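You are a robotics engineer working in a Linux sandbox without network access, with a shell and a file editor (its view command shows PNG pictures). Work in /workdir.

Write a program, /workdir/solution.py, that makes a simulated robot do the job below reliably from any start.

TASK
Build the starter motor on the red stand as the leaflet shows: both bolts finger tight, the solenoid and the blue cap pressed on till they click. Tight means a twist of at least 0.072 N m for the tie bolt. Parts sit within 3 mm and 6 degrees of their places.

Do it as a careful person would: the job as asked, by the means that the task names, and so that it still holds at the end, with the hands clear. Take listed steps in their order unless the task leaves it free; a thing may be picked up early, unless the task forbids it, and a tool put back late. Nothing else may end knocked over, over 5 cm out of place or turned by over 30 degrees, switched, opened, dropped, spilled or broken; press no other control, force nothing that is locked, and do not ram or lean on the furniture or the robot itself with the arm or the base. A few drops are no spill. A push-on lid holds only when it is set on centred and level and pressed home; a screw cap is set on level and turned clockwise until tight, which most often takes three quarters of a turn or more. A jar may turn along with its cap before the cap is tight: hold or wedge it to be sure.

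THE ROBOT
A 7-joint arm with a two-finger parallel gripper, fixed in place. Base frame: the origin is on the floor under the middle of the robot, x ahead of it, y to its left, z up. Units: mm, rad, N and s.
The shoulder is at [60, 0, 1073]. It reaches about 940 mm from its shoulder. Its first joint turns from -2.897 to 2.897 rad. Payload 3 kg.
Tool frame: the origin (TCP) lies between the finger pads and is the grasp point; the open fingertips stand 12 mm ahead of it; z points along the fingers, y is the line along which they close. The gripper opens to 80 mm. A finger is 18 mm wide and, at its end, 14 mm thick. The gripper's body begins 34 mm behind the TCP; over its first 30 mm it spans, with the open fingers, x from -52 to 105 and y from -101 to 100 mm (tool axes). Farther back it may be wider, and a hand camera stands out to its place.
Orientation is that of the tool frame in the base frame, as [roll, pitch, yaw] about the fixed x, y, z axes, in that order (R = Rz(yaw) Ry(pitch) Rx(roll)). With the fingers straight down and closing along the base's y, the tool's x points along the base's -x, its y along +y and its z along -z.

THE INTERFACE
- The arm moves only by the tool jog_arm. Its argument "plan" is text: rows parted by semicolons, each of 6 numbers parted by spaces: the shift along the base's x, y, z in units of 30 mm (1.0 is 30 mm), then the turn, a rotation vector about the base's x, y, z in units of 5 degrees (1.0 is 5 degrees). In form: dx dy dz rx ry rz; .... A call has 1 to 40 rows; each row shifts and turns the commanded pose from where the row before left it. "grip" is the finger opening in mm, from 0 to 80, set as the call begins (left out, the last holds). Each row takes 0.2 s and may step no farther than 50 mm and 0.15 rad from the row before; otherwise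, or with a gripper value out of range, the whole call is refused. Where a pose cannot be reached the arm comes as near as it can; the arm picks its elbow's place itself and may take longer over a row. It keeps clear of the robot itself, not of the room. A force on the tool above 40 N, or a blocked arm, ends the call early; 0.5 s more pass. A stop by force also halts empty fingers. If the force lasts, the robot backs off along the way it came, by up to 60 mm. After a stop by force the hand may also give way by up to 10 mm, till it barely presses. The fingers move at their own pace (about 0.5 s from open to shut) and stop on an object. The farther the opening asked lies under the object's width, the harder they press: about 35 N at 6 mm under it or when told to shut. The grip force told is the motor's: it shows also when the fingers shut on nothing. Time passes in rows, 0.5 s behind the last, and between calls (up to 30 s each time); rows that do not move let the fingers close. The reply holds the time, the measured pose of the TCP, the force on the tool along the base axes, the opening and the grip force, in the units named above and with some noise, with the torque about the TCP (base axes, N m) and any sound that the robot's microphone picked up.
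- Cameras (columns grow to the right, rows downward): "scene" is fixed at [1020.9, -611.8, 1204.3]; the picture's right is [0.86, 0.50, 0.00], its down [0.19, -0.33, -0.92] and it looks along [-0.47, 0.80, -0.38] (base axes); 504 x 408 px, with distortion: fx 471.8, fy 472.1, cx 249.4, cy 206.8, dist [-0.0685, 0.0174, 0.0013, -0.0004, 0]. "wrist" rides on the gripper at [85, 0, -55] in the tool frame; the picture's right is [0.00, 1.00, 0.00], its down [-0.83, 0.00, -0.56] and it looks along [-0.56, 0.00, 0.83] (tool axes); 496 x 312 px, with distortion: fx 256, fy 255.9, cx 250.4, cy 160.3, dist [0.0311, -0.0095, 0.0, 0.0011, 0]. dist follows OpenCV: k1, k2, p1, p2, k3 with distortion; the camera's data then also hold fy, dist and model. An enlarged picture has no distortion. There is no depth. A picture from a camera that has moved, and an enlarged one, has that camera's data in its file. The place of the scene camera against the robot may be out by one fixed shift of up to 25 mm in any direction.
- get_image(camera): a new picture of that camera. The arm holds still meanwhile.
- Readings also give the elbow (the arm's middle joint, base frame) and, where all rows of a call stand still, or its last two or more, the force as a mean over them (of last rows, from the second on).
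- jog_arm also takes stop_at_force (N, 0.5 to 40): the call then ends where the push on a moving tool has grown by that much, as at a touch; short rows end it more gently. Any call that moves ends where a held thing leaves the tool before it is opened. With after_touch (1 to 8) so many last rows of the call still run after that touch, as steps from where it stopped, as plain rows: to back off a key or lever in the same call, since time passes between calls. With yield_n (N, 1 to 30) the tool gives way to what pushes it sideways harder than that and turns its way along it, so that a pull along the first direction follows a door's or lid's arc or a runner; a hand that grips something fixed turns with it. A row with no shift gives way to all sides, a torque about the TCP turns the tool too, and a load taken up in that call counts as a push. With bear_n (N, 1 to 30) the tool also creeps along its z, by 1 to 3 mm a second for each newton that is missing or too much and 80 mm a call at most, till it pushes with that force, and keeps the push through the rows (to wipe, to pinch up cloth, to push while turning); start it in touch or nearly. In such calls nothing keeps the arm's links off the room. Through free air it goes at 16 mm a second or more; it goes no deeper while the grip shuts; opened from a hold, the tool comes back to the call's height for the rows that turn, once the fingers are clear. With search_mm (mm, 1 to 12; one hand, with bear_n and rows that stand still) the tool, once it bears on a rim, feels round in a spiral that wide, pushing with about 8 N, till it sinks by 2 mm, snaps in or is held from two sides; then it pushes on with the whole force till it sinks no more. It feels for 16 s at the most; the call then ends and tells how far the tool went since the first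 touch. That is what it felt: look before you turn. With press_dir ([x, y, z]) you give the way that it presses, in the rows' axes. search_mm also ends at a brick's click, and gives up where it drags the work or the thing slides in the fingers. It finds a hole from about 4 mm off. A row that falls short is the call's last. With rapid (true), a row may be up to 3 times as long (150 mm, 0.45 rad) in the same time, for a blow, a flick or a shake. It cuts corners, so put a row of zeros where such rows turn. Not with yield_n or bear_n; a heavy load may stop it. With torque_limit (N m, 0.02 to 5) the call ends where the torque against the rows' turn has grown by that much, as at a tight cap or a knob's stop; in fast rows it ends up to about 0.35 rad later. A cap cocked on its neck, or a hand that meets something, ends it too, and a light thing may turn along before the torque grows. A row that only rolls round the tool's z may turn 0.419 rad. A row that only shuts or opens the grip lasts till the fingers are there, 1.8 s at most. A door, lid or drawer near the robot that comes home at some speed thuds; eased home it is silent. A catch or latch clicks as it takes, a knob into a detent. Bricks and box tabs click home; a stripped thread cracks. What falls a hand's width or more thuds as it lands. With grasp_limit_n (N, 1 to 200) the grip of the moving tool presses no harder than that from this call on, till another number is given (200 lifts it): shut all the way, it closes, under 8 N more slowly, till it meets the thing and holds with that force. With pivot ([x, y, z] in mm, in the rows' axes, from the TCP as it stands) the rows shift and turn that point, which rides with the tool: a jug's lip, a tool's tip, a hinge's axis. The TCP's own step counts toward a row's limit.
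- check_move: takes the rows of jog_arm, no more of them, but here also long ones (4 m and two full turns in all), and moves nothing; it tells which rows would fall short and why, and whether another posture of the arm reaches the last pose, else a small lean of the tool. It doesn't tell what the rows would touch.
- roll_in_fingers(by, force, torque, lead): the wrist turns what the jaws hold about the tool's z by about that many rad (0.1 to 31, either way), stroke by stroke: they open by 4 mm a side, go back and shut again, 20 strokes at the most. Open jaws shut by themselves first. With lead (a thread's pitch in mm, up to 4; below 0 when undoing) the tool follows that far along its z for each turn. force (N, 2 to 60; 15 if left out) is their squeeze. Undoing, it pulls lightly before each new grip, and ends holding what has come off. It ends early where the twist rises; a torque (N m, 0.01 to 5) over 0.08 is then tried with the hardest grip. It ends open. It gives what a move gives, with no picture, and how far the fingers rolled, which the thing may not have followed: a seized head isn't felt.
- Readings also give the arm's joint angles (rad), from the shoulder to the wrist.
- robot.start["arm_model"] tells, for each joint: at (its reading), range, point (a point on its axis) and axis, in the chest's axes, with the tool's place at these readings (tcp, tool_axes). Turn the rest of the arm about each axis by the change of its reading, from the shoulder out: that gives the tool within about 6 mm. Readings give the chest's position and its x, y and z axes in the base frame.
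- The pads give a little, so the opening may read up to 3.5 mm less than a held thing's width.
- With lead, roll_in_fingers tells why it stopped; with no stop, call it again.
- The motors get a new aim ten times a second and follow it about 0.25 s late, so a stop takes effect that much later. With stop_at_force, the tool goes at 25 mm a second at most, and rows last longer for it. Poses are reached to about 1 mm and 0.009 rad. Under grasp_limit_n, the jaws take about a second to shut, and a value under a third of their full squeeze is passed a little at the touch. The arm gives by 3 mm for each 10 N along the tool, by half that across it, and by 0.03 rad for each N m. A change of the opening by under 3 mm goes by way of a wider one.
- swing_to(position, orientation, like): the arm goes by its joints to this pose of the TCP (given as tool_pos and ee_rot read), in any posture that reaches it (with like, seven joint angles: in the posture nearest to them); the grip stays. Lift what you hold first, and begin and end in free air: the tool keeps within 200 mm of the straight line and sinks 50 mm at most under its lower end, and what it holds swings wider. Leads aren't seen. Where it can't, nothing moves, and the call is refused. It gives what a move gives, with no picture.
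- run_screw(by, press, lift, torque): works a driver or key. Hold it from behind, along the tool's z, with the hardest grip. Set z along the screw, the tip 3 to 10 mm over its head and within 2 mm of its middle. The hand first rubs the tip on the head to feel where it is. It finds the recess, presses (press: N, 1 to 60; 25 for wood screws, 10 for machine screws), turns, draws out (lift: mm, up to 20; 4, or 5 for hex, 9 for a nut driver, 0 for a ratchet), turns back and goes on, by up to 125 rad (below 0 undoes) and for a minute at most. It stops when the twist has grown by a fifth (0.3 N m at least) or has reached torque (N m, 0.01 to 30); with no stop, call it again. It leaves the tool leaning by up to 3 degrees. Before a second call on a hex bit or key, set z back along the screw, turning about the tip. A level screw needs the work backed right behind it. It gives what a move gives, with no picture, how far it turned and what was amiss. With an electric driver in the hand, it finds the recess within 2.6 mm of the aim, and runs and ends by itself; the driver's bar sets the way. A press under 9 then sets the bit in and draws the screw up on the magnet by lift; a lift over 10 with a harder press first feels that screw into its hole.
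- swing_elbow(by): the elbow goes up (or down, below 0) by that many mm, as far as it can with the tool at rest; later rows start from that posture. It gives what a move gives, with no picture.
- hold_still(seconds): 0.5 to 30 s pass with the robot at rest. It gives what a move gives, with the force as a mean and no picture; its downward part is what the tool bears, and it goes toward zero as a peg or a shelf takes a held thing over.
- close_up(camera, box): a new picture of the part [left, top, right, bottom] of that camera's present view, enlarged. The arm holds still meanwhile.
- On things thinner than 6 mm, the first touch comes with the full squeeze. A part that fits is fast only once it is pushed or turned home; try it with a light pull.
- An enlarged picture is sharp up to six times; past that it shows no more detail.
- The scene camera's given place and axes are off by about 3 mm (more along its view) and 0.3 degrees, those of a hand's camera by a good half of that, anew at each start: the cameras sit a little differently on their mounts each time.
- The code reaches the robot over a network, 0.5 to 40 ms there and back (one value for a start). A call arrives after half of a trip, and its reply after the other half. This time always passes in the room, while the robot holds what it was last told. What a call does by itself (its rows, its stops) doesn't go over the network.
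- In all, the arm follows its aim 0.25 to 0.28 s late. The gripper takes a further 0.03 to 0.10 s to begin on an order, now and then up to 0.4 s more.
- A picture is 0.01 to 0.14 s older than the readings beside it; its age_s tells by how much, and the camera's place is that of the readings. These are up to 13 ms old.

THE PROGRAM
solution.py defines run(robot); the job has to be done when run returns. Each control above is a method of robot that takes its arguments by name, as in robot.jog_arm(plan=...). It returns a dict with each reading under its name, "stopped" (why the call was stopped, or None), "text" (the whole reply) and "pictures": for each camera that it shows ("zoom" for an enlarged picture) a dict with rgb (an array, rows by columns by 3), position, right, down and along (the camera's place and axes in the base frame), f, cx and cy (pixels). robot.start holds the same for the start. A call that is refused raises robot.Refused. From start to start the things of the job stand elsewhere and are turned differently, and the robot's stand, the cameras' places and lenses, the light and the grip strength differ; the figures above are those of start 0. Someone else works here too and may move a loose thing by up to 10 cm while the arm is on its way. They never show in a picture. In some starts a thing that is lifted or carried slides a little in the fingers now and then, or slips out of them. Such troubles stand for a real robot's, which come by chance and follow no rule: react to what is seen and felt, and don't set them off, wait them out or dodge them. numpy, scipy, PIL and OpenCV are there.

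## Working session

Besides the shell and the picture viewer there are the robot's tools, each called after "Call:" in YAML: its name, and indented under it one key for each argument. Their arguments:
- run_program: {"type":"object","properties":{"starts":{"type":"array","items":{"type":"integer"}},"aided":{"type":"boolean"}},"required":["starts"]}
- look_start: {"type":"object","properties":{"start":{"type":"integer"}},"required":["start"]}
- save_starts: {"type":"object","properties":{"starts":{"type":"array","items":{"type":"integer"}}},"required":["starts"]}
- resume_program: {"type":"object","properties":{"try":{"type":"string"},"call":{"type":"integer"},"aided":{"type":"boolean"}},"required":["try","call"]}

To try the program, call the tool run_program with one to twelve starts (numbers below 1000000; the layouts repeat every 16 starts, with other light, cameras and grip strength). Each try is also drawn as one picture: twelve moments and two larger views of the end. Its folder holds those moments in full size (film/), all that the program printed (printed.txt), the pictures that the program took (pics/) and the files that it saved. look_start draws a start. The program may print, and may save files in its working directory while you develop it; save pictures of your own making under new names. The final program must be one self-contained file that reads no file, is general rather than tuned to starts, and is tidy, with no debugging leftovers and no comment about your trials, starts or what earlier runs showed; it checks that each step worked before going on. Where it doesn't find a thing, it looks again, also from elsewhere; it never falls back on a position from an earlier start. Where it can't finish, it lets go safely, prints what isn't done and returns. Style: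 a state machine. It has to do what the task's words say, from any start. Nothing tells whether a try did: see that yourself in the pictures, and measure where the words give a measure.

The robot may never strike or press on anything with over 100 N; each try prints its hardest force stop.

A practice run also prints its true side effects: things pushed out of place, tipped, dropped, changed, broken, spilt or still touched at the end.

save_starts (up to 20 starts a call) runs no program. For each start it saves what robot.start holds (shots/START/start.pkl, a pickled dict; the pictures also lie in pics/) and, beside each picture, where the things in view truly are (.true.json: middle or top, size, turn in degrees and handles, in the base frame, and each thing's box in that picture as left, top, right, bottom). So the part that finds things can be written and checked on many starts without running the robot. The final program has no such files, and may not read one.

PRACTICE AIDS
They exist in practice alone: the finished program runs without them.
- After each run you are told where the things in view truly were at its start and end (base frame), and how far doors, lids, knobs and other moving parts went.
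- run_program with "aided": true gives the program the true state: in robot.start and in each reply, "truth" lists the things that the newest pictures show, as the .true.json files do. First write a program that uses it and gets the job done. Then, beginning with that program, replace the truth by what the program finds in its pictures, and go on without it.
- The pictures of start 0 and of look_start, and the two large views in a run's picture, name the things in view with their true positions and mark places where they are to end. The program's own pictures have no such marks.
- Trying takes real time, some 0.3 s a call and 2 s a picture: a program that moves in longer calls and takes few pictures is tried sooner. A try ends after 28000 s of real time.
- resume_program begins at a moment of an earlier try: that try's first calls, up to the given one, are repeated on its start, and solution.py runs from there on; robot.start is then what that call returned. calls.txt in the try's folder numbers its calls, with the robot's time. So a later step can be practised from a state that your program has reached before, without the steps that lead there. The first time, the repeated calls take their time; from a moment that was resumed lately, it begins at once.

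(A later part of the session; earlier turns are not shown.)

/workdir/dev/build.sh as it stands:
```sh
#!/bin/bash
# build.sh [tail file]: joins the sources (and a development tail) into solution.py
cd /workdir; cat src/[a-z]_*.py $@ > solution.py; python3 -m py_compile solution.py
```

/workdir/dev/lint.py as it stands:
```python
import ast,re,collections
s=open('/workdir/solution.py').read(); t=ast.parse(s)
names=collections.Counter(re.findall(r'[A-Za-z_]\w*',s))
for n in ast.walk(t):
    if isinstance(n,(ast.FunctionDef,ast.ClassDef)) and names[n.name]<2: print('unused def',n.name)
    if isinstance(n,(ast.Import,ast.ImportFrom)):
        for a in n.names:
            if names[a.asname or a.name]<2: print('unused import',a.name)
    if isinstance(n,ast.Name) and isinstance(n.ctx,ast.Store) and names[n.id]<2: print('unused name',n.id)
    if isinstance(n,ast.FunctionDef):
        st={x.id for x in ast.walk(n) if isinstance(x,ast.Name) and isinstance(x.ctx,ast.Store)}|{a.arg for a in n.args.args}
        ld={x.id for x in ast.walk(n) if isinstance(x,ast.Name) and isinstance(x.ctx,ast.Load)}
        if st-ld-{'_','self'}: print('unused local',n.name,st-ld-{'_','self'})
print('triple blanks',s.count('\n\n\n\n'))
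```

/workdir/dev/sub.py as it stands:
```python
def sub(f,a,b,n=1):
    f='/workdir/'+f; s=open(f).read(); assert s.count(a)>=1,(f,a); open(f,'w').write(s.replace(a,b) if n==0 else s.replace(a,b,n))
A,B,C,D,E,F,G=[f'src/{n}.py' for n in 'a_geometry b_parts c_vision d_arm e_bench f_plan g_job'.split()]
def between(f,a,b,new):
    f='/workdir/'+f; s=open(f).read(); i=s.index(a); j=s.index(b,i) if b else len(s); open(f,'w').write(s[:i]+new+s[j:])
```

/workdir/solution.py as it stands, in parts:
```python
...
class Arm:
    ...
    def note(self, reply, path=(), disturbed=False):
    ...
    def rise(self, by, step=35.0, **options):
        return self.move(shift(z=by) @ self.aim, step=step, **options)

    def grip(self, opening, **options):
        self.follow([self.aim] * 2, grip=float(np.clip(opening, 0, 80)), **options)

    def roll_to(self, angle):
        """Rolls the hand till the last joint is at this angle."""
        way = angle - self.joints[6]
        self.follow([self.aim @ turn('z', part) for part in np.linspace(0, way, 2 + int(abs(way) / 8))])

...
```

```bash
cd /workdir; grep -n "def straddle" -A22 src/g_job.py; sed -n 95,163p src/d_arm.py
```

```text
250:    def straddle(self, bolt):
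251-        """Sets the open fingers plumb around a bolt's head."""
252-        head, relief = apply(bolt.pose, (0, 0, BOLT.bands[0].low + 12.5)), self.bench.relief(bolt)
253-        hands = sorted((shift(*head) @ attitude(yaw_of(bolt.pose) + 30 + 60 * k) for k in range(6)),
254-                       key=lambda hand: arm_cost(relief, hand) + min(finger_cost(relief, shift(z=4) @ hand, 18), 30))
255-        for higher, hand in enumerate(hands[:3]):
256-            self.travel(shift(z=15) @ hand, 18)
257-            self.arm.move(shift(z=higher) @ hand, step=3, stop_at_force=5)
258-            short = self.arm.aim[2, 3] - hand[2, 3]
259-            if short < 2.5 and not self.arm.align(shift(z=short + bool(self.arm.stopped)) @ hand):
260-                return
261-            self.arm.rise(15, step=6)
262-        raise Trouble("the fingers did not get around a bolt's head")
263-
264-    def roll(self, bolt, turns, torque):
265-        """Turns a bolt in. Returns whether the twist rose to the torque, and how far the fingers rolled."""
266-        self.straddle(bolt)
267-        angle = self.arm.joints[6]
268-        reply = self.robot.roll_in_fingers(by=float(2 * np.pi * turns), force=20, torque=torque, lead=BOLT_PITCH)
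269-        self.arm.note(reply, disturbed=True)
270-        self.arm.rise(18, step=6)
271-        self.arm.roll_to(angle)
272-        return 'torque asked' in (reply['stopped'] or ''), reply['fingers rolled'] / (2 * np.pi)
    """The pose after a shift along the base axes and a turn about them."""
    result = twist(row) @ pose
    result[:3, 3] = pose[:3, 3] + row[:3]
    return result


def row_between(start, end):
    return np.r_[end[:3, 3] - start[:3, 3], rotation_between(start, end)]


def nearest_on_path(poses, pose):
    between = [stepped(start, share * row_between(start, end))
               for start, end in itertools.pairwise(poses) for share in np.linspace(0, 1, 11)]
    return min(between, key=lambda other: norm(row_between(other, pose) * (1, 1, 1, 50, 50, 50)))


class Arm:
    """Moves the hand. It keeps track of the pose aimed at, which the arm meets only roughly."""

    def __init__(self, robot):
        self.robot = robot
        self.aim, self.samples, self.sounds = None, 0, ''
        self.note(robot.hold_still(seconds=0.5), disturbed=True)

    def note(self, reply, path=(), disturbed=False):
        self.reply = reply
        roll, pitch, yaw = np.degrees(reply['ee_rot'])
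        self.pose = shift(*reply['tool_pos']) @ turn('z', yaw) @ turn('y', pitch) @ turn('x', roll)
        self.force = np.array(reply['ft_force'])
        self.opening, self.joints = reply['gripper_width'], np.degrees(reply['joint angles'])
        self.sounds += f' {reply.get("heard") or ""}'.rstrip()
        self.stopped = reply['stopped']
        if path and not self.stopped and norm((self.pose - self.aim)[:3, 3]) > 15:
            self.stopped = 'the hand did not get there'
        if self.stopped and "row's line" in reply['text'] and path:
            self.aim = nearest_on_path(path, self.pose)
        elif disturbed or self.stopped:
            self.aim, self.samples = self.pose.copy(), int(norm(self.force) < 3)
        elif norm(self.force) < 5:
            self.samples = min(self.samples + 1, 12)
            self.aim = stepped(self.aim, row_between(self.aim, self.pose) / self.samples)
        return self.stopped

    def follow(self, poses, **options):
        """Runs through the poses, a row each. Returns why it stopped early, if it did."""
        for first in range(0, len(poses), 40):
            path = [self.aim, *poses[first:first + 40]]
            rows = [row_between(*pair) / np.repeat((30, np.radians(5)), 3) for pair in itertools.pairwise(path)]
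            plan = '; '.join(' '.join(f'{value:.5f}' for value in row) for row in rows)
            self.aim = path[-1]
            if self.note(self.robot.jog_arm(plan=plan, **options), path):
                break
        return self.stopped

    def move(self, *goals, step=35.0, **options):
        legs = [rows_along(ends, step) for ends in itertools.pairwise((self.aim, *goals))]
        return self.follow(sum(legs, []) + [goals[-1]] * SETTLING_ROWS, **options)

    def align(self, goal, within=0.55):
        """Goes to a near goal and corrects what the readings show to be missing sideways."""
        for _ in range(4):
            if self.move(goal):
                break
            miss = self.pose[:2, 3] - goal[:2, 3]
            if norm(miss) < within:
                break
            self.aim = shift(*(0.6 * miss)) @ goal
        return self.stopped
```

```bash
cd /workdir; ls runs | tail -5; d=$(ls -d runs/*048* | head -1); echo $d; ls $d | head; ls -d runs/*048*192* runs/*048*/*192* 2>/dev/null
```

```text
048_start197
048_start198
048_start199
049_start195
050_start127
runs/048_start188
calls.txt
film
film.png
log.pkl
log.txt
pics
printed.txt
solution.py
runs/048_start192
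```

```bash
cd /workdir; grep -n "roll_in" runs/048_start192/calls.txt | cut -c1-260 | head -20; grep -n -A1 "roll_in" runs/048_start192/log.txt | cut -c1-330 | head -40
```

```text
397:397 941.4 s roll_in_fingers
410:410 1002.4 s roll_in_fingers
461:461 1179.6 s roll_in_fingers
474:474 1248.6 s roll_in_fingers
484:484 1284.8 s roll_in_fingers
492:492 1313.5 s roll_in_fingers
500:500 1332.5 s roll_in_fingers
511:511 1363.3 s roll_in_fingers
521:521 1394.3 s roll_in_fingers
531:531 1440.6 s roll_in_fingers
539:539 1463.5 s roll_in_fingers
548:548 1496.2 s roll_in_fingers
556:556 1518.5 s roll_in_fingers
565:565 1540.9 s roll_in_fingers
477:    #397 roll_in_fingers 1 {'by': 25.132741228718345, 'force': 20, 'torque': 0.08, 'lead': 1.0} t=941.4 p=[623.6, 319.2, 954.4] F=[0.2, -0.5, 0.1] w=17.7 g=0.0 fingers rolled: 20.944 | strokes: 8
478-    #398 jog_arm 7 {} t=943.3 p=[623.7, 319.1, 973.6] F=[-0.5, 0.2, 0.1] w=17.7 g=0.0 
--
491:    #410 roll_in_fingers 1 {'by': 10.808341792462178, 'force': 20, 'torque': 0.08, 'lead': 1.0} t=1002.4 p=[623.3, 319.6, 952.6] F=[0.7, -0.8, -0.2] w=16.4 g=0.1 fingers rolled: 10.804 | strokes: 5
492-    #411 jog_arm 7 {} t=1004.3 p=[621.9, 320.1, 970.1] F=[0.0, -0.7, 0.1] w=16.4 g=0.0 
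--
558:    #461 roll_in_fingers 1 {'by': 25.132741228718345, 'force': 20, 'torque': 0.08, 'lead': 1.0} t=1179.6 p=[571.2, 267.2, 954.5] F=[-0.7, 0.1, 0.1] w=17.6 g=0.0 fingers rolled: 20.944 | strokes: 8
559-    #462 jog_arm 7 {} t=1181.5 p=[570.2, 268.0, 972.5] F=[0.0, 0.3, -0.6] w=17.6 g=0.3 
--
572:    #474 roll_in_fingers 1 {'by': 11.942136829090686, 'force': 20, 'torque': 0.08, 'lead': 1.0} t=1248.6 p=[571.3, 267.4, 953.3] F=[-0.9, 0.4, -0.8] w=20.4 g=0.1 fingers rolled: 11.938 | strokes: 6
573-    #475 jog_arm 7 {} t=1250.5 p=[571.2, 267.1, 971.1] F=[1.1, 0.7, -0.1] w=20.4 g=0.0 
--
582:    #484 roll_in_fingers 1 {'by': 3.7699111843077517, 'force': 20, 'torque': 0.06, 'lead': 1.0} t=1284.8 p=[623.4, 319.9, 952.9] F=[-0.7, 0.0, -0.6] w=16.5 g=3.1 stops so far: 1, the hardest at 40 N | stopped: the force on the tool passed its limit at 40 N (the readings are from after the stop); RESET | fingers rolled: 1.763
583-    #485 jog_arm 7 {} t=1286.7 p=[623.6, 319.9, 970.7] F=[0.3, 0.4, 0.1] w=9.2 g=0.0 stops so far: 1, the hardest at 40 N
--
590:    #492 roll_in_fingers 1 {'by': 3.7699111843077517, 'force': 20, 'torque': 0.06, 'lead': 1.0} t=1313.5 p=[571.5, 267.1, 951.9] F=[0.5, -0.5, -0.1] w=16.4 g=0.1 stops so far: 1, the hardest at 40 N | fingers rolled: 3.77 | strokes: 3
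591-    #493 jog_arm 7 {} t=1315.4 p=[572.3, 267.5, 969.9] F=[0.2, 0.1, -0.1] w=16.4 g=0.0 stops so far: 1, the hardest at 40 N
--
599:    #500 roll_in_fingers 1 {'by': 1.8849555921538759, 'force': 20, 'torque': 0.14, 'lead': 1.0} t=1332.5 p=[623.4, 319.4, 952.4] F=[-0.2, -0.5, 0.1] w=16.4 g=0.1 stops so far: 1, the hardest at 40 N | fingers rolled: 1.885 | strokes: 2
600-    #501 jog_arm 7 {} t=1334.4 p=[624.4, 320.1, 970.7] F=[0.2, -0.1, 0.8] w=16.4 g=0.1 stops so far: 1, the hardest at 40 N
--
610:    #511 roll_in_fingers 1 {'by': 1.8849555921538759, 'force': 20, 'torque': 0.14, 'lead': 1.0} t=1363.3 p=[571.1, 267.7, 952.2] F=[-0.5, -0.4, 1.1] w=17.0 g=0.2 stops so far: 1, the hardest at 40 N | fingers rolled: 1.1 | strokes: 3 | stopped: the twist at the wrist rose to the torque asked for
611-    #512 jog_arm 7 {} t=1365.2 p=[571.0, 267.6, 969.3] F=[-0.2, 0.0, -0.7] w=17.0 g=0.0 stops so far: 1, the hardest at 40 N
--
621:    #521 roll_in_fingers 1 {'by': 3.7699111843077517, 'force': 20, 'torque': 0.1, 'lead': 1.0} t=1394.3 p=[623.8, 319.3, 952.1] F=[0.3, -0.2, 0.0] w=17.8 g=0.0 stops so far: 1, the hardest at 40 N | fingers rolled: 1.484 | strokes: 3 | stopped: the twist at the wrist rose to the torque asked for
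622-    #522 jog_arm 7 {} t=1396.2 p=[624.2, 319.9, 969.2] F=[-0.2, -0.3, -0.4] w=17.8 g=0.1 stops so far: 1, the hardest at 40 N
--
631:    #531 roll_in_fingers 1 {'by': 3.7699111843077517, 'force': 20, 'torque': 0.1, 'lead': 1.0} t=1440.6 p=[571.3, 267.3, 954.5] F=[0.5, 0.5, 0.1] w=17.0 g=0.1 stops so far: 1, the hardest at 40 N | fingers rolled: 2.374 | strokes: 5 | stopped: the twist at the wrist rose to the torque asked for
632-    #532 jog_arm 7 {} t=1442.5 p=[571.8, 266.4, 972.2] F=[0.0, 0.6, 0.2] w=17.0 g=0.0 stops so far: 1, the hardest at 40 N
--
640:    #539 roll_in_fingers 1 {'by': 3.7699111843077517, 'force': 20, 'torque': 0.1, 'lead': 1.0} t=1463.5 p=[624.2, 319.9, 951.6] F=[-0.4, -0.5, -0.7] w=16.3 g=0.0 stops so far: 1, the hardest at 40 N | fingers rolled: 0.035 | strokes: 2 | stopped: the twist at the wrist rose to the torque asked for
641-    #540 jog_arm 7 {} t=1465.5 p=[624.7, 320.3, 970.1] F=[-0.4, 0.6, 0.6] w=16.3 g=0.1 stops so far: 1, the hardest at 40 N
--
649:    #548 roll_in_fingers 1 {'by': 3.7699111843077517, 'force': 20, 'torque': 0.1, 'lead': 1.0} t=1496.2 p=[571.6, 267.2, 952.7] F=[-0.7, 0.1, 0.1] w=16.5 g=0.1 stops so far: 1, the hardest at 40 N | fingers rolled: 1.047 | strokes: 4 | stopped: the twist at the wrist rose to the torque asked for
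650-    #549 jog_arm 7 {} t=1498.1 p=[572.7, 266.7, 970.3] F=[-0.1, -0.7, 0.0] w=16.5 g=0.0 stops so far: 1, the hardest at 40 N
--
658:    #556 roll_in_fingers 1 {'by': 3.7699111843077517, 'force': 20, 'torque': 0.1, 'lead': 1.0} t=1518.5 p=[623.8, 319.6, 952.0] F=[0.0, 0.6, 0.3] w=16.3 g=0.1 stops so far: 1, the hardest at 40 N | fingers rolled: 0.035 | strokes: 2 | stopped: the twist at the wrist rose to the torque asked for
659-    #557 jog_arm 7 {} t=1520.4 p=[623.0, 319.8, 970.1] F=[0.5, 0.2, -0.7] w=16.3 g=0.1 stops so far: 1, the hardest at 40 N
--
667:    #565 roll_in_fingers 1 {'by': 3.7699111843077517, 'force': 20, 'torque': 0.1, 'lead': 1.0} t=1540.9 p=[571.7, 268.0, 952.7] F=[-1.0, 0.9, 0.0] w=16.6 g=0.0 stops so far: 1, the hardest at 40 N | fingers rolled: 0.035 | strokes: 2 | stopped: the twist at the wrist rose to the torque asked for
```

```bash
cd /workdir; cp -r src tmp/src_v11; cd dev; python3 - <<'E'
from sub import *
sub(G,"""        self.arm.note(reply, disturbed=True)
        self.arm.rise(18, step=6)
        self.arm.roll_to(angle)
        return 'torque asked' in (reply['stopped'] or ''), reply['fingers rolled'] / (2 * np.pi)
""","""        stop = self.arm.note(reply, disturbed=True) or ''
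        if 'force on the tool' in stop:
            self.arm.grip(18)
        self.arm.rise(18, step=6)
        self.arm.roll_to(angle)
        return 'torque asked' in stop, reply['fingers rolled'] / (2 * np.pi)
""")
E
cd /workdir; dev/build.sh; cd dev; python3 lint.py; cd ..; tail -30 solution.py; grep -n "eye" src/*.py | grep -v "np.eye" | head
```

```text
unused local edges {'eye'}
triple blanks 0
        self.arm.rise(80)

    # ------------------------------------------------------------------------ states: giving way

    def draw_back(self):
        """Takes the hand up from whatever it has met, and tries another way."""
        self.again(None, 'the arm met something on its way', 3)
        self.arm.rise(40, step=8)
        if self.held is not None:
            return self.carry if self.errand.anyhow or not self.holds() or self.makes_out_grip() else self.set_aside
        if not self.errand:
            return self.survey
        self.part.balked.append(self.part.pose @ self.errand.grip @ self.errand.skew)
        return self.inspect if self.errand.final and self.sits_right() else self.choose

    def put_back(self):
        """Sets out to leave what the hand holds where it was taken from."""
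        if self.held is None:
            return self.let_go
        self.errand = replace(self.errand, place=self.source, final=False)
        return self.carry

    def let_go(self):
        self.arm.grip(self.arm.opening + 10)
        self.arm.rise(max(BENCH_HEIGHT + 330 - self.arm.aim[2, 3], 10), step=10)


def run(robot):
    job = Job(robot)
    job.run(job.find_stand)
src/a_geometry.py:134:    def edges(self, eye, gap):
src/a_geometry.py:136:        bearing = np.arctan2(*(eye[:2] - self.at)[::-1])
src/a_geometry.py:137:        distance = norm(eye[:2] - self.at)
src/a_geometry.py:162:    def edges(self, eye, gap):
src/a_geometry.py:163:        found = [self.bore.edges(eye, gap)]
src/a_geometry.py:164:        if norm(eye) > FAR:
src/a_geometry.py:165:            return np.vstack([*found, self.blank.edges(eye, gap)])
src/a_geometry.py:168:            if a @ eye[:2] > 0.86 * self.radius * norm(eye[:2]):
src/a_geometry.py:186:    def edges(self, eye, gap):
src/a_geometry.py:187:        if norm(eye) > FAR:
```

Call:
run_program:
  starts: [200,201,202,203,204,205,206,207,208,209]

```text
start 200: the program ran to its end; ended at 1669 s after 630 calls; force stops 0; side effects: none; picture: runs/051_start200/film.png
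truly, at the start (base frame, mm): pinion drive middle [142.0, 587.0, 770.0], turned -55.0 degrees; planet carrier middle [191.0, 519.0, 772.0], turned -180.0 degrees; planet gear middle [27.0, 607.0, 746.0], turned 88.0 degrees; planet gear middle [159.0, 779.0, 746.0], turned 6.0 degrees; planet gear middle [80.0, 610.0, 746.0], turned 119.0 degrees; ring gear middle [264.0, 429.0, 762.0], turned -102.0 degrees; bearing disc middle [532.0, 404.0, 746.0], turned 50.0 degrees; rewound armature middle [229.0, 752.0, 822.0], turned -45.0 degrees; field yoke middle [640.0, 422.0, 774.0], turned 35.0 degrees; brush ring middle [612.0, 192.0, 748.0], turned -175.0 degrees; rear bracket middle [480.0, 593.0, 754.0], turned -179.0 degrees; solenoid core middle [534.0, 225.0, 768.0], turned 92.0 degrees; return spring middle [255.0, 681.0, 802.0], turned -53.0 degrees; tie bolt middle [269.0, 714.0, 818.0], turned -45.0 degrees; tie bolt middle [303.0, 680.0, 818.0], turned -45.0 degrees; solenoid can middle [697.0, 319.0, 781.0], turned 108.0 degrees
truly, at the end (base frame, mm): ring gear middle [385.0, 505.0, 834.0], turned -72.0 degrees; field yoke middle [386.0, 505.0, 886.0], turned 49.0 degrees; rear bracket middle [385.0, 505.0, 934.0], turned -45.0 degrees; tie bolt middle [359.0, 479.0, 875.0], turned -34.0 degrees; tie bolt middle [412.0, 532.0, 875.0], turned -39.0 degrees; solenoid can middle [425.0, 466.0, 853.0], turned 135.0 degrees; dust cap middle [385.0, 505.0, 946.0], turned -167.0 degrees; leaflet middle [625.0, 716.0, 873.0], turned -48.0 degrees
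The starter motor is built.

start 201: the program ran to its end; ended at 1485 s after 551 calls; force stops 0; side effects: none; picture: runs/051_start201/film.png
truly, at the start (base frame, mm): pinion drive middle [334.0, 663.0, 770.0], turned 30.0 degrees; planet carrier middle [150.0, 523.0, 772.0], turned 136.0 degrees; planet gear middle [332.0, 440.0, 746.0], turned 142.0 degrees; planet gear middle [68.0, 709.0, 746.0], turned -57.0 degrees; planet gear middle [475.0, 657.0, 746.0], turned 54.0 degrees; ring gear middle [578.0, 362.0, 762.0], turned 66.0 degrees; bearing disc middle [325.0, 269.0, 746.0], turned 6.0 degrees; rewound armature middle [194.0, 788.0, 822.0], turned -45.0 degrees; field yoke middle [699.0, 147.0, 774.0], turned -178.0 degrees; brush ring middle [576.0, 507.0, 748.0], turned -156.0 degrees; rear bracket middle [216.0, 454.0, 754.0], turned 97.0 degrees; solenoid core middle [496.0, 151.0, 768.0], turned 29.0 degrees; tie bolt middle [234.0, 750.0, 818.0], turned -45.0 degrees; tie bolt middle [268.0, 716.0, 818.0], turned -45.0 degrees; solenoid can middle [419.0, 395.0, 781.0], turned 49.0 degrees; dust cap middle [363.0, 341.0, 747.0], turned 15.0 degrees
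truly, at the end (base frame, mm): ring gear middle [350.0, 541.0, 834.0], turned 125.0 degrees; field yoke middle [350.0, 540.0, 886.0], turned -133.0 degrees; rear bracket middle [350.0, 541.0, 934.0], turned 135.0 degrees; tie bolt middle [324.0, 515.0, 875.0], turned -94.0 degrees; tie bolt middle [376.0, 567.0, 875.0], turned -33.0 degrees; solenoid can middle [390.0, 501.0, 853.0], turned 133.0 degrees; dust cap middle [350.0, 541.0, 945.0], turned 15.0 degrees; leaflet middle [602.0, 736.0, 873.0], turned -47.0 degrees
The starter motor is built.

start 202: the program ran to its end; ended at 1885 s after 666 calls; force stops 0; side effects: none; picture: runs/051_start202/film.png
truly, at the start (base frame, mm): pinion drive middle [348.0, 301.0, 770.0], turned -41.0 degrees; planet carrier middle [502.0, 611.0, 772.0], turned -169.0 degrees; planet gear middle [252.0, 460.0, 746.0], turned 68.0 degrees; planet gear middle [255.0, 539.0, 746.0], turned 22.0 degrees; ring gear middle [702.0, 55.0, 762.0], turned -136.0 degrees; bearing disc middle [481.0, 219.0, 746.0], turned 175.0 degrees; rewound armature middle [300.0, 682.0, 822.0], turned -45.0 degrees; field yoke middle [645.0, 336.0, 774.0], turned 138.0 degrees; brush ring middle [638.0, 191.0, 748.0], turned -103.0 degrees; rear bracket middle [586.0, 481.0, 754.0], turned -6.0 degrees; solenoid core middle [599.0, 96.0, 768.0], turned 12.0 degrees; return spring middle [345.0, 594.0, 802.0], turned -39.0 degrees; tie bolt middle [340.0, 643.0, 818.0], turned -45.0 degrees; tie bolt middle [374.0, 610.0, 818.0], turned -45.0 degrees; solenoid can middle [797.0, 312.0, 781.0], turned -91.0 degrees; dust cap middle [559.0, 145.0, 747.0], turned -61.0 degrees
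truly, at the end (base frame, mm): ring gear middle [456.0, 434.0, 834.0], turned -45.0 degrees; field yoke middle [456.0, 435.0, 886.0], turned 99.0 degrees; rear bracket middle [456.0, 435.0, 934.0], turned 136.0 degrees; tie bolt middle [430.0, 409.0, 875.0], turned -31.0 degrees; tie bolt middle [482.0, 461.0, 875.0], turned -67.0 degrees; solenoid can middle [496.0, 395.0, 853.0], turned -46.0 degrees; dust cap middle [456.0, 435.0, 946.0], turned -16.0 degrees; leaflet middle [701.0, 628.0, 873.0], turned -48.0 degrees
The starter motor is built.

start 203: the program ran to its end; ended at 1682 s after 639 calls; force stops 0; side effects: none; picture: runs/051_start203/film.png
truly, at the start (base frame, mm): pinion drive middle [56.0, 635.0, 770.0], turned 44.0 degrees; planet carrier middle [422.0, 609.0, 772.0], turned 130.0 degrees; planet gear middle [-8.0, 761.0, 746.0], turned -7.0 degrees; planet gear middle [396.0, 547.0, 746.0], turned 138.0 degrees; planet gear middle [287.0, 292.0, 746.0], turned -179.0 degrees; ring gear middle [388.0, 176.0, 762.0], turned -83.0 degrees; bearing disc middle [184.0, 415.0, 746.0], turned 96.0 degrees; rewound armature middle [158.0, 752.0, 822.0], turned -45.0 degrees; field yoke middle [249.0, 581.0, 774.0], turned 91.0 degrees; brush ring middle [572.0, 161.0, 748.0], turned 169.0 degrees; rear bracket middle [418.0, 340.0, 754.0], turned -119.0 degrees; solenoid core middle [652.0, 297.0, 768.0], turned -6.0 degrees; return spring middle [188.0, 650.0, 802.0], turned -33.0 degrees; tie bolt middle [199.0, 714.0, 818.0], turned -45.0 degrees; tie bolt middle [233.0, 680.0, 818.0], turned -45.0 degrees; solenoid can middle [475.0, 514.0, 781.0], turned 104.0 degrees
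truly, at the end (base frame, mm): ring gear middle [315.0, 505.0, 834.0], turned -8.0 degrees; field yoke middle [315.0, 506.0, 886.0], turned 107.0 degrees; rear bracket middle [315.0, 505.0, 934.0], turned 135.0 degrees; tie bolt middle [288.0, 479.0, 875.0], turned -65.0 degrees; tie bolt middle [341.0, 532.0, 875.0], turned -49.0 degrees; solenoid can middle [354.0, 466.0, 853.0], turned 134.0 degrees; dust cap middle [315.0, 505.0, 946.0], turned -21.0 degrees; leaflet middle [566.0, 684.0, 873.0], turned -47.0 degrees
The starter motor is built.

start 204: the program ran to its end; ended at 1609 s after 619 calls; force stops 0; side effects: none; picture: runs/051_start204/film.png
truly, at the start (base frame, mm): pinion drive middle [482.0, 272.0, 770.0], turned 5.0 degrees; planet carrier middle [486.0, 76.0, 772.0], turned -154.0 degrees; planet gear middle [772.0, 150.0, 746.0], turned 122.0 degrees; planet gear middle [570.0, 64.0, 746.0], turned 105.0 degrees; planet gear middle [760.0, 301.0, 746.0], turned 32.0 degrees; ring gear middle [458.0, -107.0, 762.0], turned -117.0 degrees; bearing disc middle [685.0, -266.0, 746.0], turned 154.0 degrees; rewound armature middle [694.0, 220.0, 822.0], turned -90.0 degrees; field yoke middle [687.0, -361.0, 774.0], turned -171.0 degrees; brush ring middle [717.0, -450.0, 748.0], turned 152.0 degrees; rear bracket middle [530.0, -244.0, 754.0], turned -168.0 degrees; solenoid core middle [526.0, -370.0, 768.0], turned -138.0 degrees; return spring middle [658.0, 156.0, 802.0], turned -83.0 degrees; tie bolt middle [696.0, 164.0, 818.0], turned -90.0 degrees; tie bolt middle [696.0, 116.0, 818.0], turned -90.0 degrees; solenoid can middle [759.0, -82.0, 781.0], turned 84.0 degrees
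truly, at the end (base frame, mm): ring gear middle [630.0, -65.0, 834.0], turned -147.0 degrees; field yoke middle [630.0, -64.0, 886.0], turned -142.0 degrees; rear bracket middle [630.0, -64.0, 934.0], turned -90.0 degrees; tie bolt middle [593.0, -65.0, 875.0], turned -71.0 degrees; tie bolt middle [667.0, -65.0, 875.0], turned -119.0 degrees; solenoid can middle [630.0, -121.0, 853.0], turned -90.0 degrees; dust cap middle [630.0, -64.0, 946.0], turned 54.0 degrees; leaflet middle [913.0, -156.0, 873.0], turned -89.0 degrees
The starter motor is built.

start 205: the program ran to its end; ended at 1471 s after 585 calls; force stops 0; side effects: none; picture: runs/051_start205/film.png
truly, at the start (base frame, mm): pinion drive middle [541.0, 453.0, 770.0], turned -157.0 degrees; planet carrier middle [488.0, 325.0, 778.0], turned 92.0 degrees; planet gear middle [420.0, 245.0, 746.0], turned -174.0 degrees; ring gear middle [239.0, 378.0, 762.0], turned 77.0 degrees; bearing disc middle [542.0, 118.0, 746.0], turned 57.0 degrees; rewound armature middle [264.0, 646.0, 822.0], turned -45.0 degrees; field yoke middle [389.0, 525.0, 774.0], turned -65.0 degrees; brush ring middle [782.0, 135.0, 748.0], turned 149.0 degrees; rear bracket middle [637.0, 233.0, 754.0], turned -116.0 degrees; solenoid core middle [497.0, 231.0, 768.0], turned 156.0 degrees; tie bolt middle [305.0, 608.0, 818.0], turned -45.0 degrees; tie bolt middle [339.0, 574.0, 818.0], turned -45.0 degrees; solenoid can middle [766.0, 254.0, 781.0], turned 64.0 degrees; dust cap middle [668.0, 336.0, 747.0], turned -123.0 degrees
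truly, at the end (base frame, mm): ring gear middle [421.0, 399.0, 834.0], turned 31.0 degrees; field yoke middle [421.0, 400.0, 886.0], turned -36.0 degrees; rear bracket middle [421.0, 400.0, 934.0], turned -46.0 degrees; tie bolt middle [395.0, 373.0, 875.0], turned -32.0 degrees; tie bolt middle [447.0, 426.0, 875.0], turned -43.0 degrees; solenoid can middle [460.0, 360.0, 853.0], turned 135.0 degrees; dust cap middle [421.0, 400.0, 946.0], turned -63.0 degrees; leaflet middle [719.0, 554.0, 873.0], turned -50.0 degrees
truly, parts that move: tool box lid turns from 0 (shut) to 105 (open) degrees: -0 at the start, -0 to -0 on the way, -0 at the end
The starter motor is built.

start 206: the program ran to its end; ended at 2399 s after 858 calls; force stops 3, the hardest at 40 N; side effects: none; picture: runs/051_start206/film.png
truly, at the start (base frame, mm): pinion drive middle [503.0, 213.0, 770.0], turned -41.0 degrees; planet carrier middle [514.0, 117.0, 772.0], turned -121.0 degrees; planet gear middle [564.0, 207.0, 746.0], turned 60.0 degrees; ring gear middle [467.0, -317.0, 762.0], turned 143.0 degrees; bearing disc middle [427.0, -223.0, 746.0], turned -119.0 degrees; rewound armature middle [694.0, 370.0, 822.0], turned -90.0 degrees; field yoke middle [681.0, -175.0, 774.0], turned 47.0 degrees; brush ring middle [769.0, 53.0, 748.0], turned -48.0 degrees; rear bracket middle [525.0, -158.0, 754.0], turned -165.0 degrees; solenoid core middle [468.0, -10.0, 768.0], turned 11.0 degrees; return spring middle [647.0, 290.0, 802.0], turned -111.0 degrees; tie bolt middle [695.0, 315.0, 818.0], turned -90.0 degrees; tie bolt middle [695.0, 267.0, 818.0], turned -90.0 degrees; solenoid can middle [775.0, -145.0, 781.0], turned 10.0 degrees;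 dust cap middle [710.0, -344.0, 747.0], turned 59.0 degrees
truly, at the end (base frame, mm): ring gear middle [630.0, 85.0, 834.0], turned -115.0 degrees; field yoke middle [630.0, 85.0, 886.0], turned 77.0 degrees; rear bracket middle [630.0, 85.0, 934.0], turned -90.0 degrees; tie bolt middle [593.0, 85.0, 875.0], turned -72.0 degrees; tie bolt middle [667.0, 85.0, 875.0], turned -90.0 degrees; solenoid can middle [630.0, 29.0, 853.0], turned 90.0 degrees; dust cap middle [630.0, 85.0, 945.0], turned 118.0 degrees; leaflet middle [953.0, 17.0, 873.0], turned -96.0 degrees
truly, parts that move: tool box lid turns from 0 (shut) to 105 (open) degrees: -0 at the start, -0 to -0 on the way, -0 at the end
The starter motor is built.

start 207: the program ran to its end; ended at 1969 s after 726 calls; force stops 1, the hardest at 40 N; side effects: none; picture: runs/051_start207/film.png
truly, at the start (base frame, mm): pinion drive middle [825.0, 156.0, 770.0], turned -158.0 degrees; planet carrier middle [558.0, 32.0, 772.0], turned -12.0 degrees; planet gear middle [568.0, 165.0, 746.0], turned -144.0 degrees; planet gear middle [790.0, 56.0, 746.0], turned -83.0 degrees; planet gear middle [797.0, 96.0, 746.0], turned 174.0 degrees; ring gear middle [523.0, -157.0, 762.0], turned 119.0 degrees; bearing disc middle [766.0, -188.0, 746.0], turned 168.0 degrees; rewound armature middle [744.0, 320.0, 822.0], turned -90.0 degrees; field yoke middle [663.0, 131.0, 774.0], turned -152.0 degrees; brush ring middle [801.0, -15.0, 748.0], turned -169.0 degrees; rear bracket middle [674.0, -204.0, 754.0], turned 166.0 degrees; solenoid core middle [798.0, -328.0, 768.0], turned 89.0 degrees; return spring middle [715.0, 252.0, 802.0], turned -76.0 degrees; tie bolt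 middle [745.0, 265.0, 818.0], turned -90.0 degrees; tie bolt middle [745.0, 217.0, 818.0], turned -90.0 degrees; solenoid can middle [638.0, -392.0, 781.0], turned 98.0 degrees
truly, at the end (base frame, mm): ring gear middle [680.0, 35.0, 834.0], turned 179.0 degrees; field yoke middle [680.0, 35.0, 886.0], turned 179.0 degrees; rear bracket middle [680.0, 35.0, 934.0], turned 90.0 degrees; tie bolt middle [643.0, 35.0, 875.0], turned -83.0 degrees; tie bolt middle [717.0, 35.0, 875.0], turned -71.0 degrees; solenoid can middle [680.0, -21.0, 853.0], turned -90.0 degrees; dust cap middle [680.0, 35.0, 946.0], turned 74.0 degrees; leaflet middle [979.0, 20.0, 873.0], turned -90.0 degrees
The starter motor is built.

start 208: the program ran to its end; ended at 1502 s after 593 calls; force stops 1, the hardest at 40 N; side effects: none; picture: runs/051_start208/film.png
truly, at the start (base frame, mm): pinion drive middle [521.0, 564.0, 770.0], turned 33.0 degrees; planet carrier middle [702.0, 354.0, 772.0], turned 89.0 degrees; planet gear middle [311.0, 397.0, 746.0], turned -3.0 degrees; planet gear middle [369.0, 411.0, 746.0], turned -31.0 degrees; planet gear middle [597.0, 437.0, 746.0], turned 140.0 degrees; ring gear middle [549.0, 135.0, 762.0], turned -98.0 degrees; bearing disc middle [843.0, 70.0, 746.0], turned 44.0 degrees; rewound armature middle [441.0, 540.0, 822.0], turned -45.0 degrees; field yoke middle [927.0, -75.0, 774.0], turned -42.0 degrees; brush ring middle [774.0, -116.0, 748.0], turned -85.0 degrees; rear bracket middle [660.0, -25.0, 754.0], turned 113.0 degrees; solenoid core middle [571.0, -1.0, 768.0], turned 48.0 degrees; return spring middle [449.0, 456.0, 802.0], turned -57.0 degrees; tie bolt middle [482.0, 502.0,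 818.0], turned -45.0 degrees; tie bolt middle [516.0, 468.0, 818.0], turned -45.0 degrees; solenoid can middle [709.0, 171.0, 781.0], turned -82.0 degrees
truly, at the end (base frame, mm): ring gear middle [597.0, 293.0, 834.0], turned -68.0 degrees; field yoke middle [597.0, 293.0, 886.0], turned 136.0 degrees; rear bracket middle [597.0, 293.0, 934.0], turned 136.0 degrees; tie bolt middle [571.0, 267.0, 875.0], turned -82.0 degrees; tie bolt middle [624.0, 320.0, 875.0], turned -53.0 degrees; solenoid can middle [637.0, 254.0, 853.0], turned -46.0 degrees; dust cap middle [597.0, 293.0, 946.0], turned 89.0 degrees; leaflet middle [868.0, 400.0, 873.0], turned -44.0 degrees
The starter motor is built.

start 209: the program ran to its end; ended at 1537 s after 601 calls; force stops 0; side effects: none; picture: runs/051_start209/film.png
truly, at the start (base frame, mm): pinion drive middle [506.0, 253.0, 770.0], turned 87.0 degrees; planet carrier middle [625.0, 257.0, 772.0], turned 18.0 degrees; planet gear middle [589.0, 323.0, 746.0], turned -98.0 degrees; planet gear middle [521.0, 71.0, 746.0], turned 21.0 degrees; planet gear middle [508.0, 187.0, 746.0], turned -126.0 degrees; ring gear middle [815.0, -188.0, 762.0], turned -11.0 degrees; bearing disc middle [777.0, -49.0, 746.0], turned 155.0 degrees; rewound armature middle [744.0, 370.0, 822.0], turned -90.0 degrees; field yoke middle [674.0, -83.0, 774.0], turned -163.0 degrees; brush ring middle [502.0, -115.0, 748.0], turned 74.0 degrees; rear bracket middle [794.0, 160.0, 754.0], turned -131.0 degrees; solenoid core middle [581.0, -34.0, 768.0], turned -176.0 degrees; return spring middle [679.0, 278.0, 802.0], turned -103.0 degrees; tie bolt middle [745.0, 315.0, 818.0], turned -90.0 degrees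; tie bolt middle [745.0, 267.0, 818.0], turned -90.0 degrees; solenoid can middle [543.0, -314.0, 781.0], turned 89.0 degrees
truly, at the end (base frame, mm): ring gear middle [680.0, 85.0, 834.0], turned 18.0 degrees; field yoke middle [680.0, 85.0, 886.0], turned 167.0 degrees; rear bracket middle [680.0, 85.0, 934.0], turned -90.0 degrees; tie bolt middle [643.0, 85.0, 875.0], turned -73.0 degrees; tie bolt middle [717.0, 85.0, 875.0], turned -94.0 degrees; solenoid can middle [680.0, 29.0, 853.0], turned 90.0 degrees; dust cap middle [680.0, 85.0, 945.0], turned -113.0 degrees; leaflet middle [968.0, 62.0, 873.0], turned -90.0 degrees
The starter motor is built.
```

View /workdir/runs/051_start206/film.png

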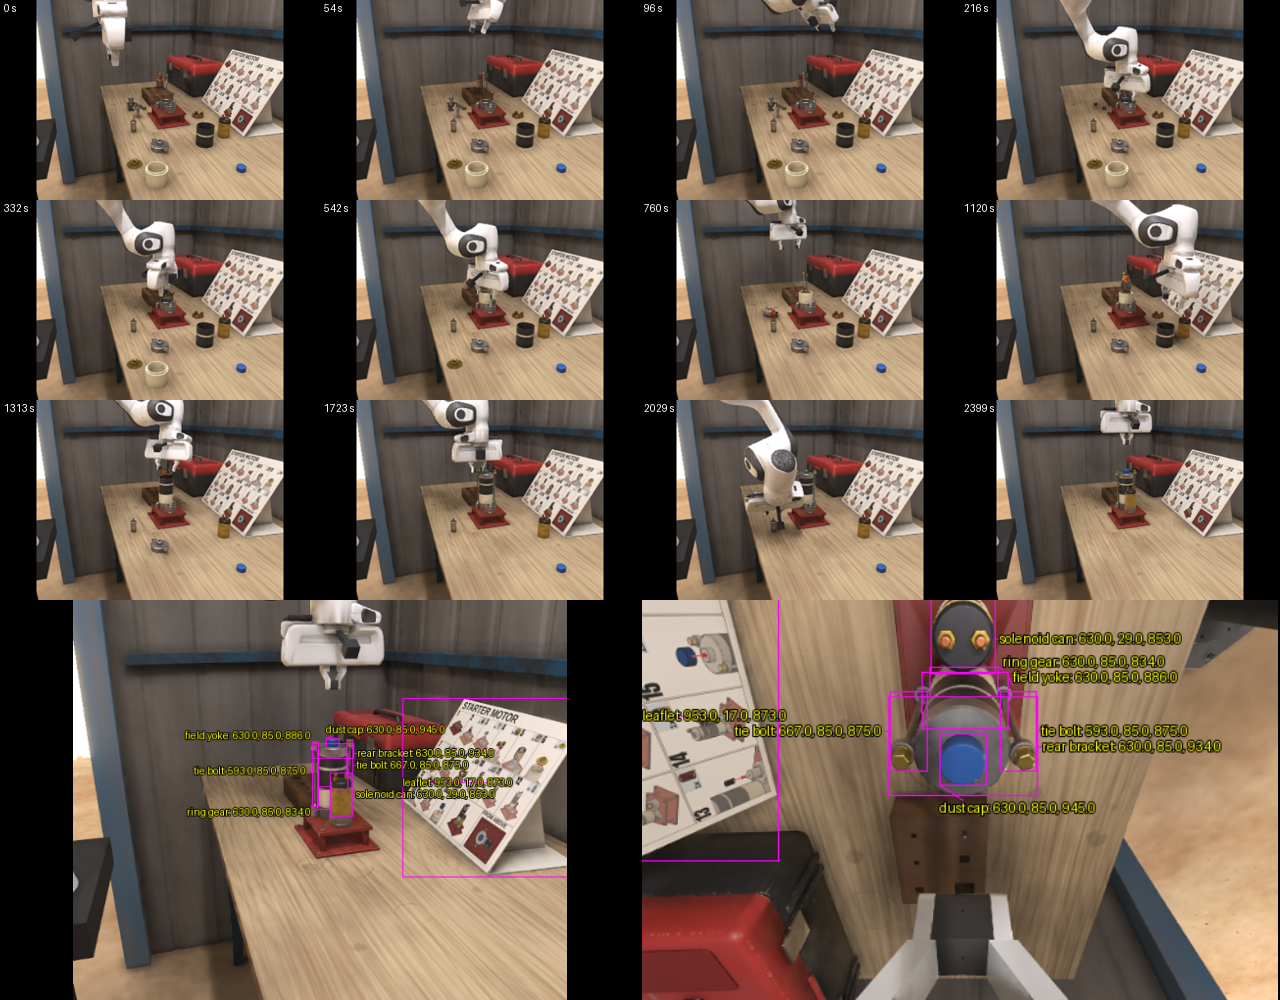

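```bash
cd /workdir; for s in 200 201 202 203 204 205 206 207 208 209; do echo "== $s: $(cat runs/051_start$s/printed.txt | tr '\n' '|' | cut -c1-300)"; awk '{print $4}' runs/051_start$s/calls.txt | sort | uniq -c | tr '\n' ' '; echo; done; head -3 runs/051_start206/calls.txt; ls runs/051_start206 runs/051_start206/film; ls runs/051_start206/pics | wc -l; cmp solution.py runs/051_start206/solution.py && echo same
```

```text
== 200: The starter motor is built.|
    169 close_up       3 get_image       1 hold_still     440 jog_arm      11 roll_in_fingers       6 swing_elbow 
== 201: The starter motor is built.|
    151 close_up       3 get_image       1 hold_still     383 jog_arm      10 roll_in_fingers       3 swing_elbow 
== 202: The starter motor is built.|
    185 close_up       3 get_image       1 hold_still     457 jog_arm      10 roll_in_fingers       9 swing_elbow       1 swing_to 
== 203: The starter motor is built.|
    177 close_up       3 get_image       1 hold_still     439 jog_arm      12 roll_in_fingers       7 swing_elbow 
== 204: The starter motor is built.|
    154 close_up       3 get_image       1 hold_still     444 jog_arm      12 roll_in_fingers       5 swing_elbow 
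== 205: The starter motor is built.|
    153 close_up       3 get_image       1 hold_still     409 jog_arm      10 roll_in_fingers       9 swing_elbow 
== 206: The starter motor is built.|
    230 close_up       3 get_image       1 hold_still     603 jog_arm      12 roll_in_fingers       8 swing_elbow       1 swing_to 
== 207: The starter motor is built.|
    198 close_up       3 get_image       1 hold_still     504 jog_arm      10 roll_in_fingers      10 swing_elbow 
== 208: The starter motor is built.|
    148 close_up       3 get_image       1 hold_still     423 jog_arm      12 roll_in_fingers       6 swing_elbow 
== 209: The starter motor is built.|
    166 close_up       3 get_image       1 hold_still     417 jog_arm      10 roll_in_fingers       4 swing_elbow 
1 1.0 s hold_still
2 1.1 s get_image
3 1.1 s get_image
runs/051_start206:
calls.txt
film
film.png
pics
printed.txt
solution.py

runs/051_start206/film:
00_0s.png
01_54s.png
02_96s.png
03_216s.png
04_332s.png
05_542s.png
06_760s.png
07_1120s.png
08_1313s.png
09_1723s.png
10_2029s.png
11_2399s.png
470
same
```

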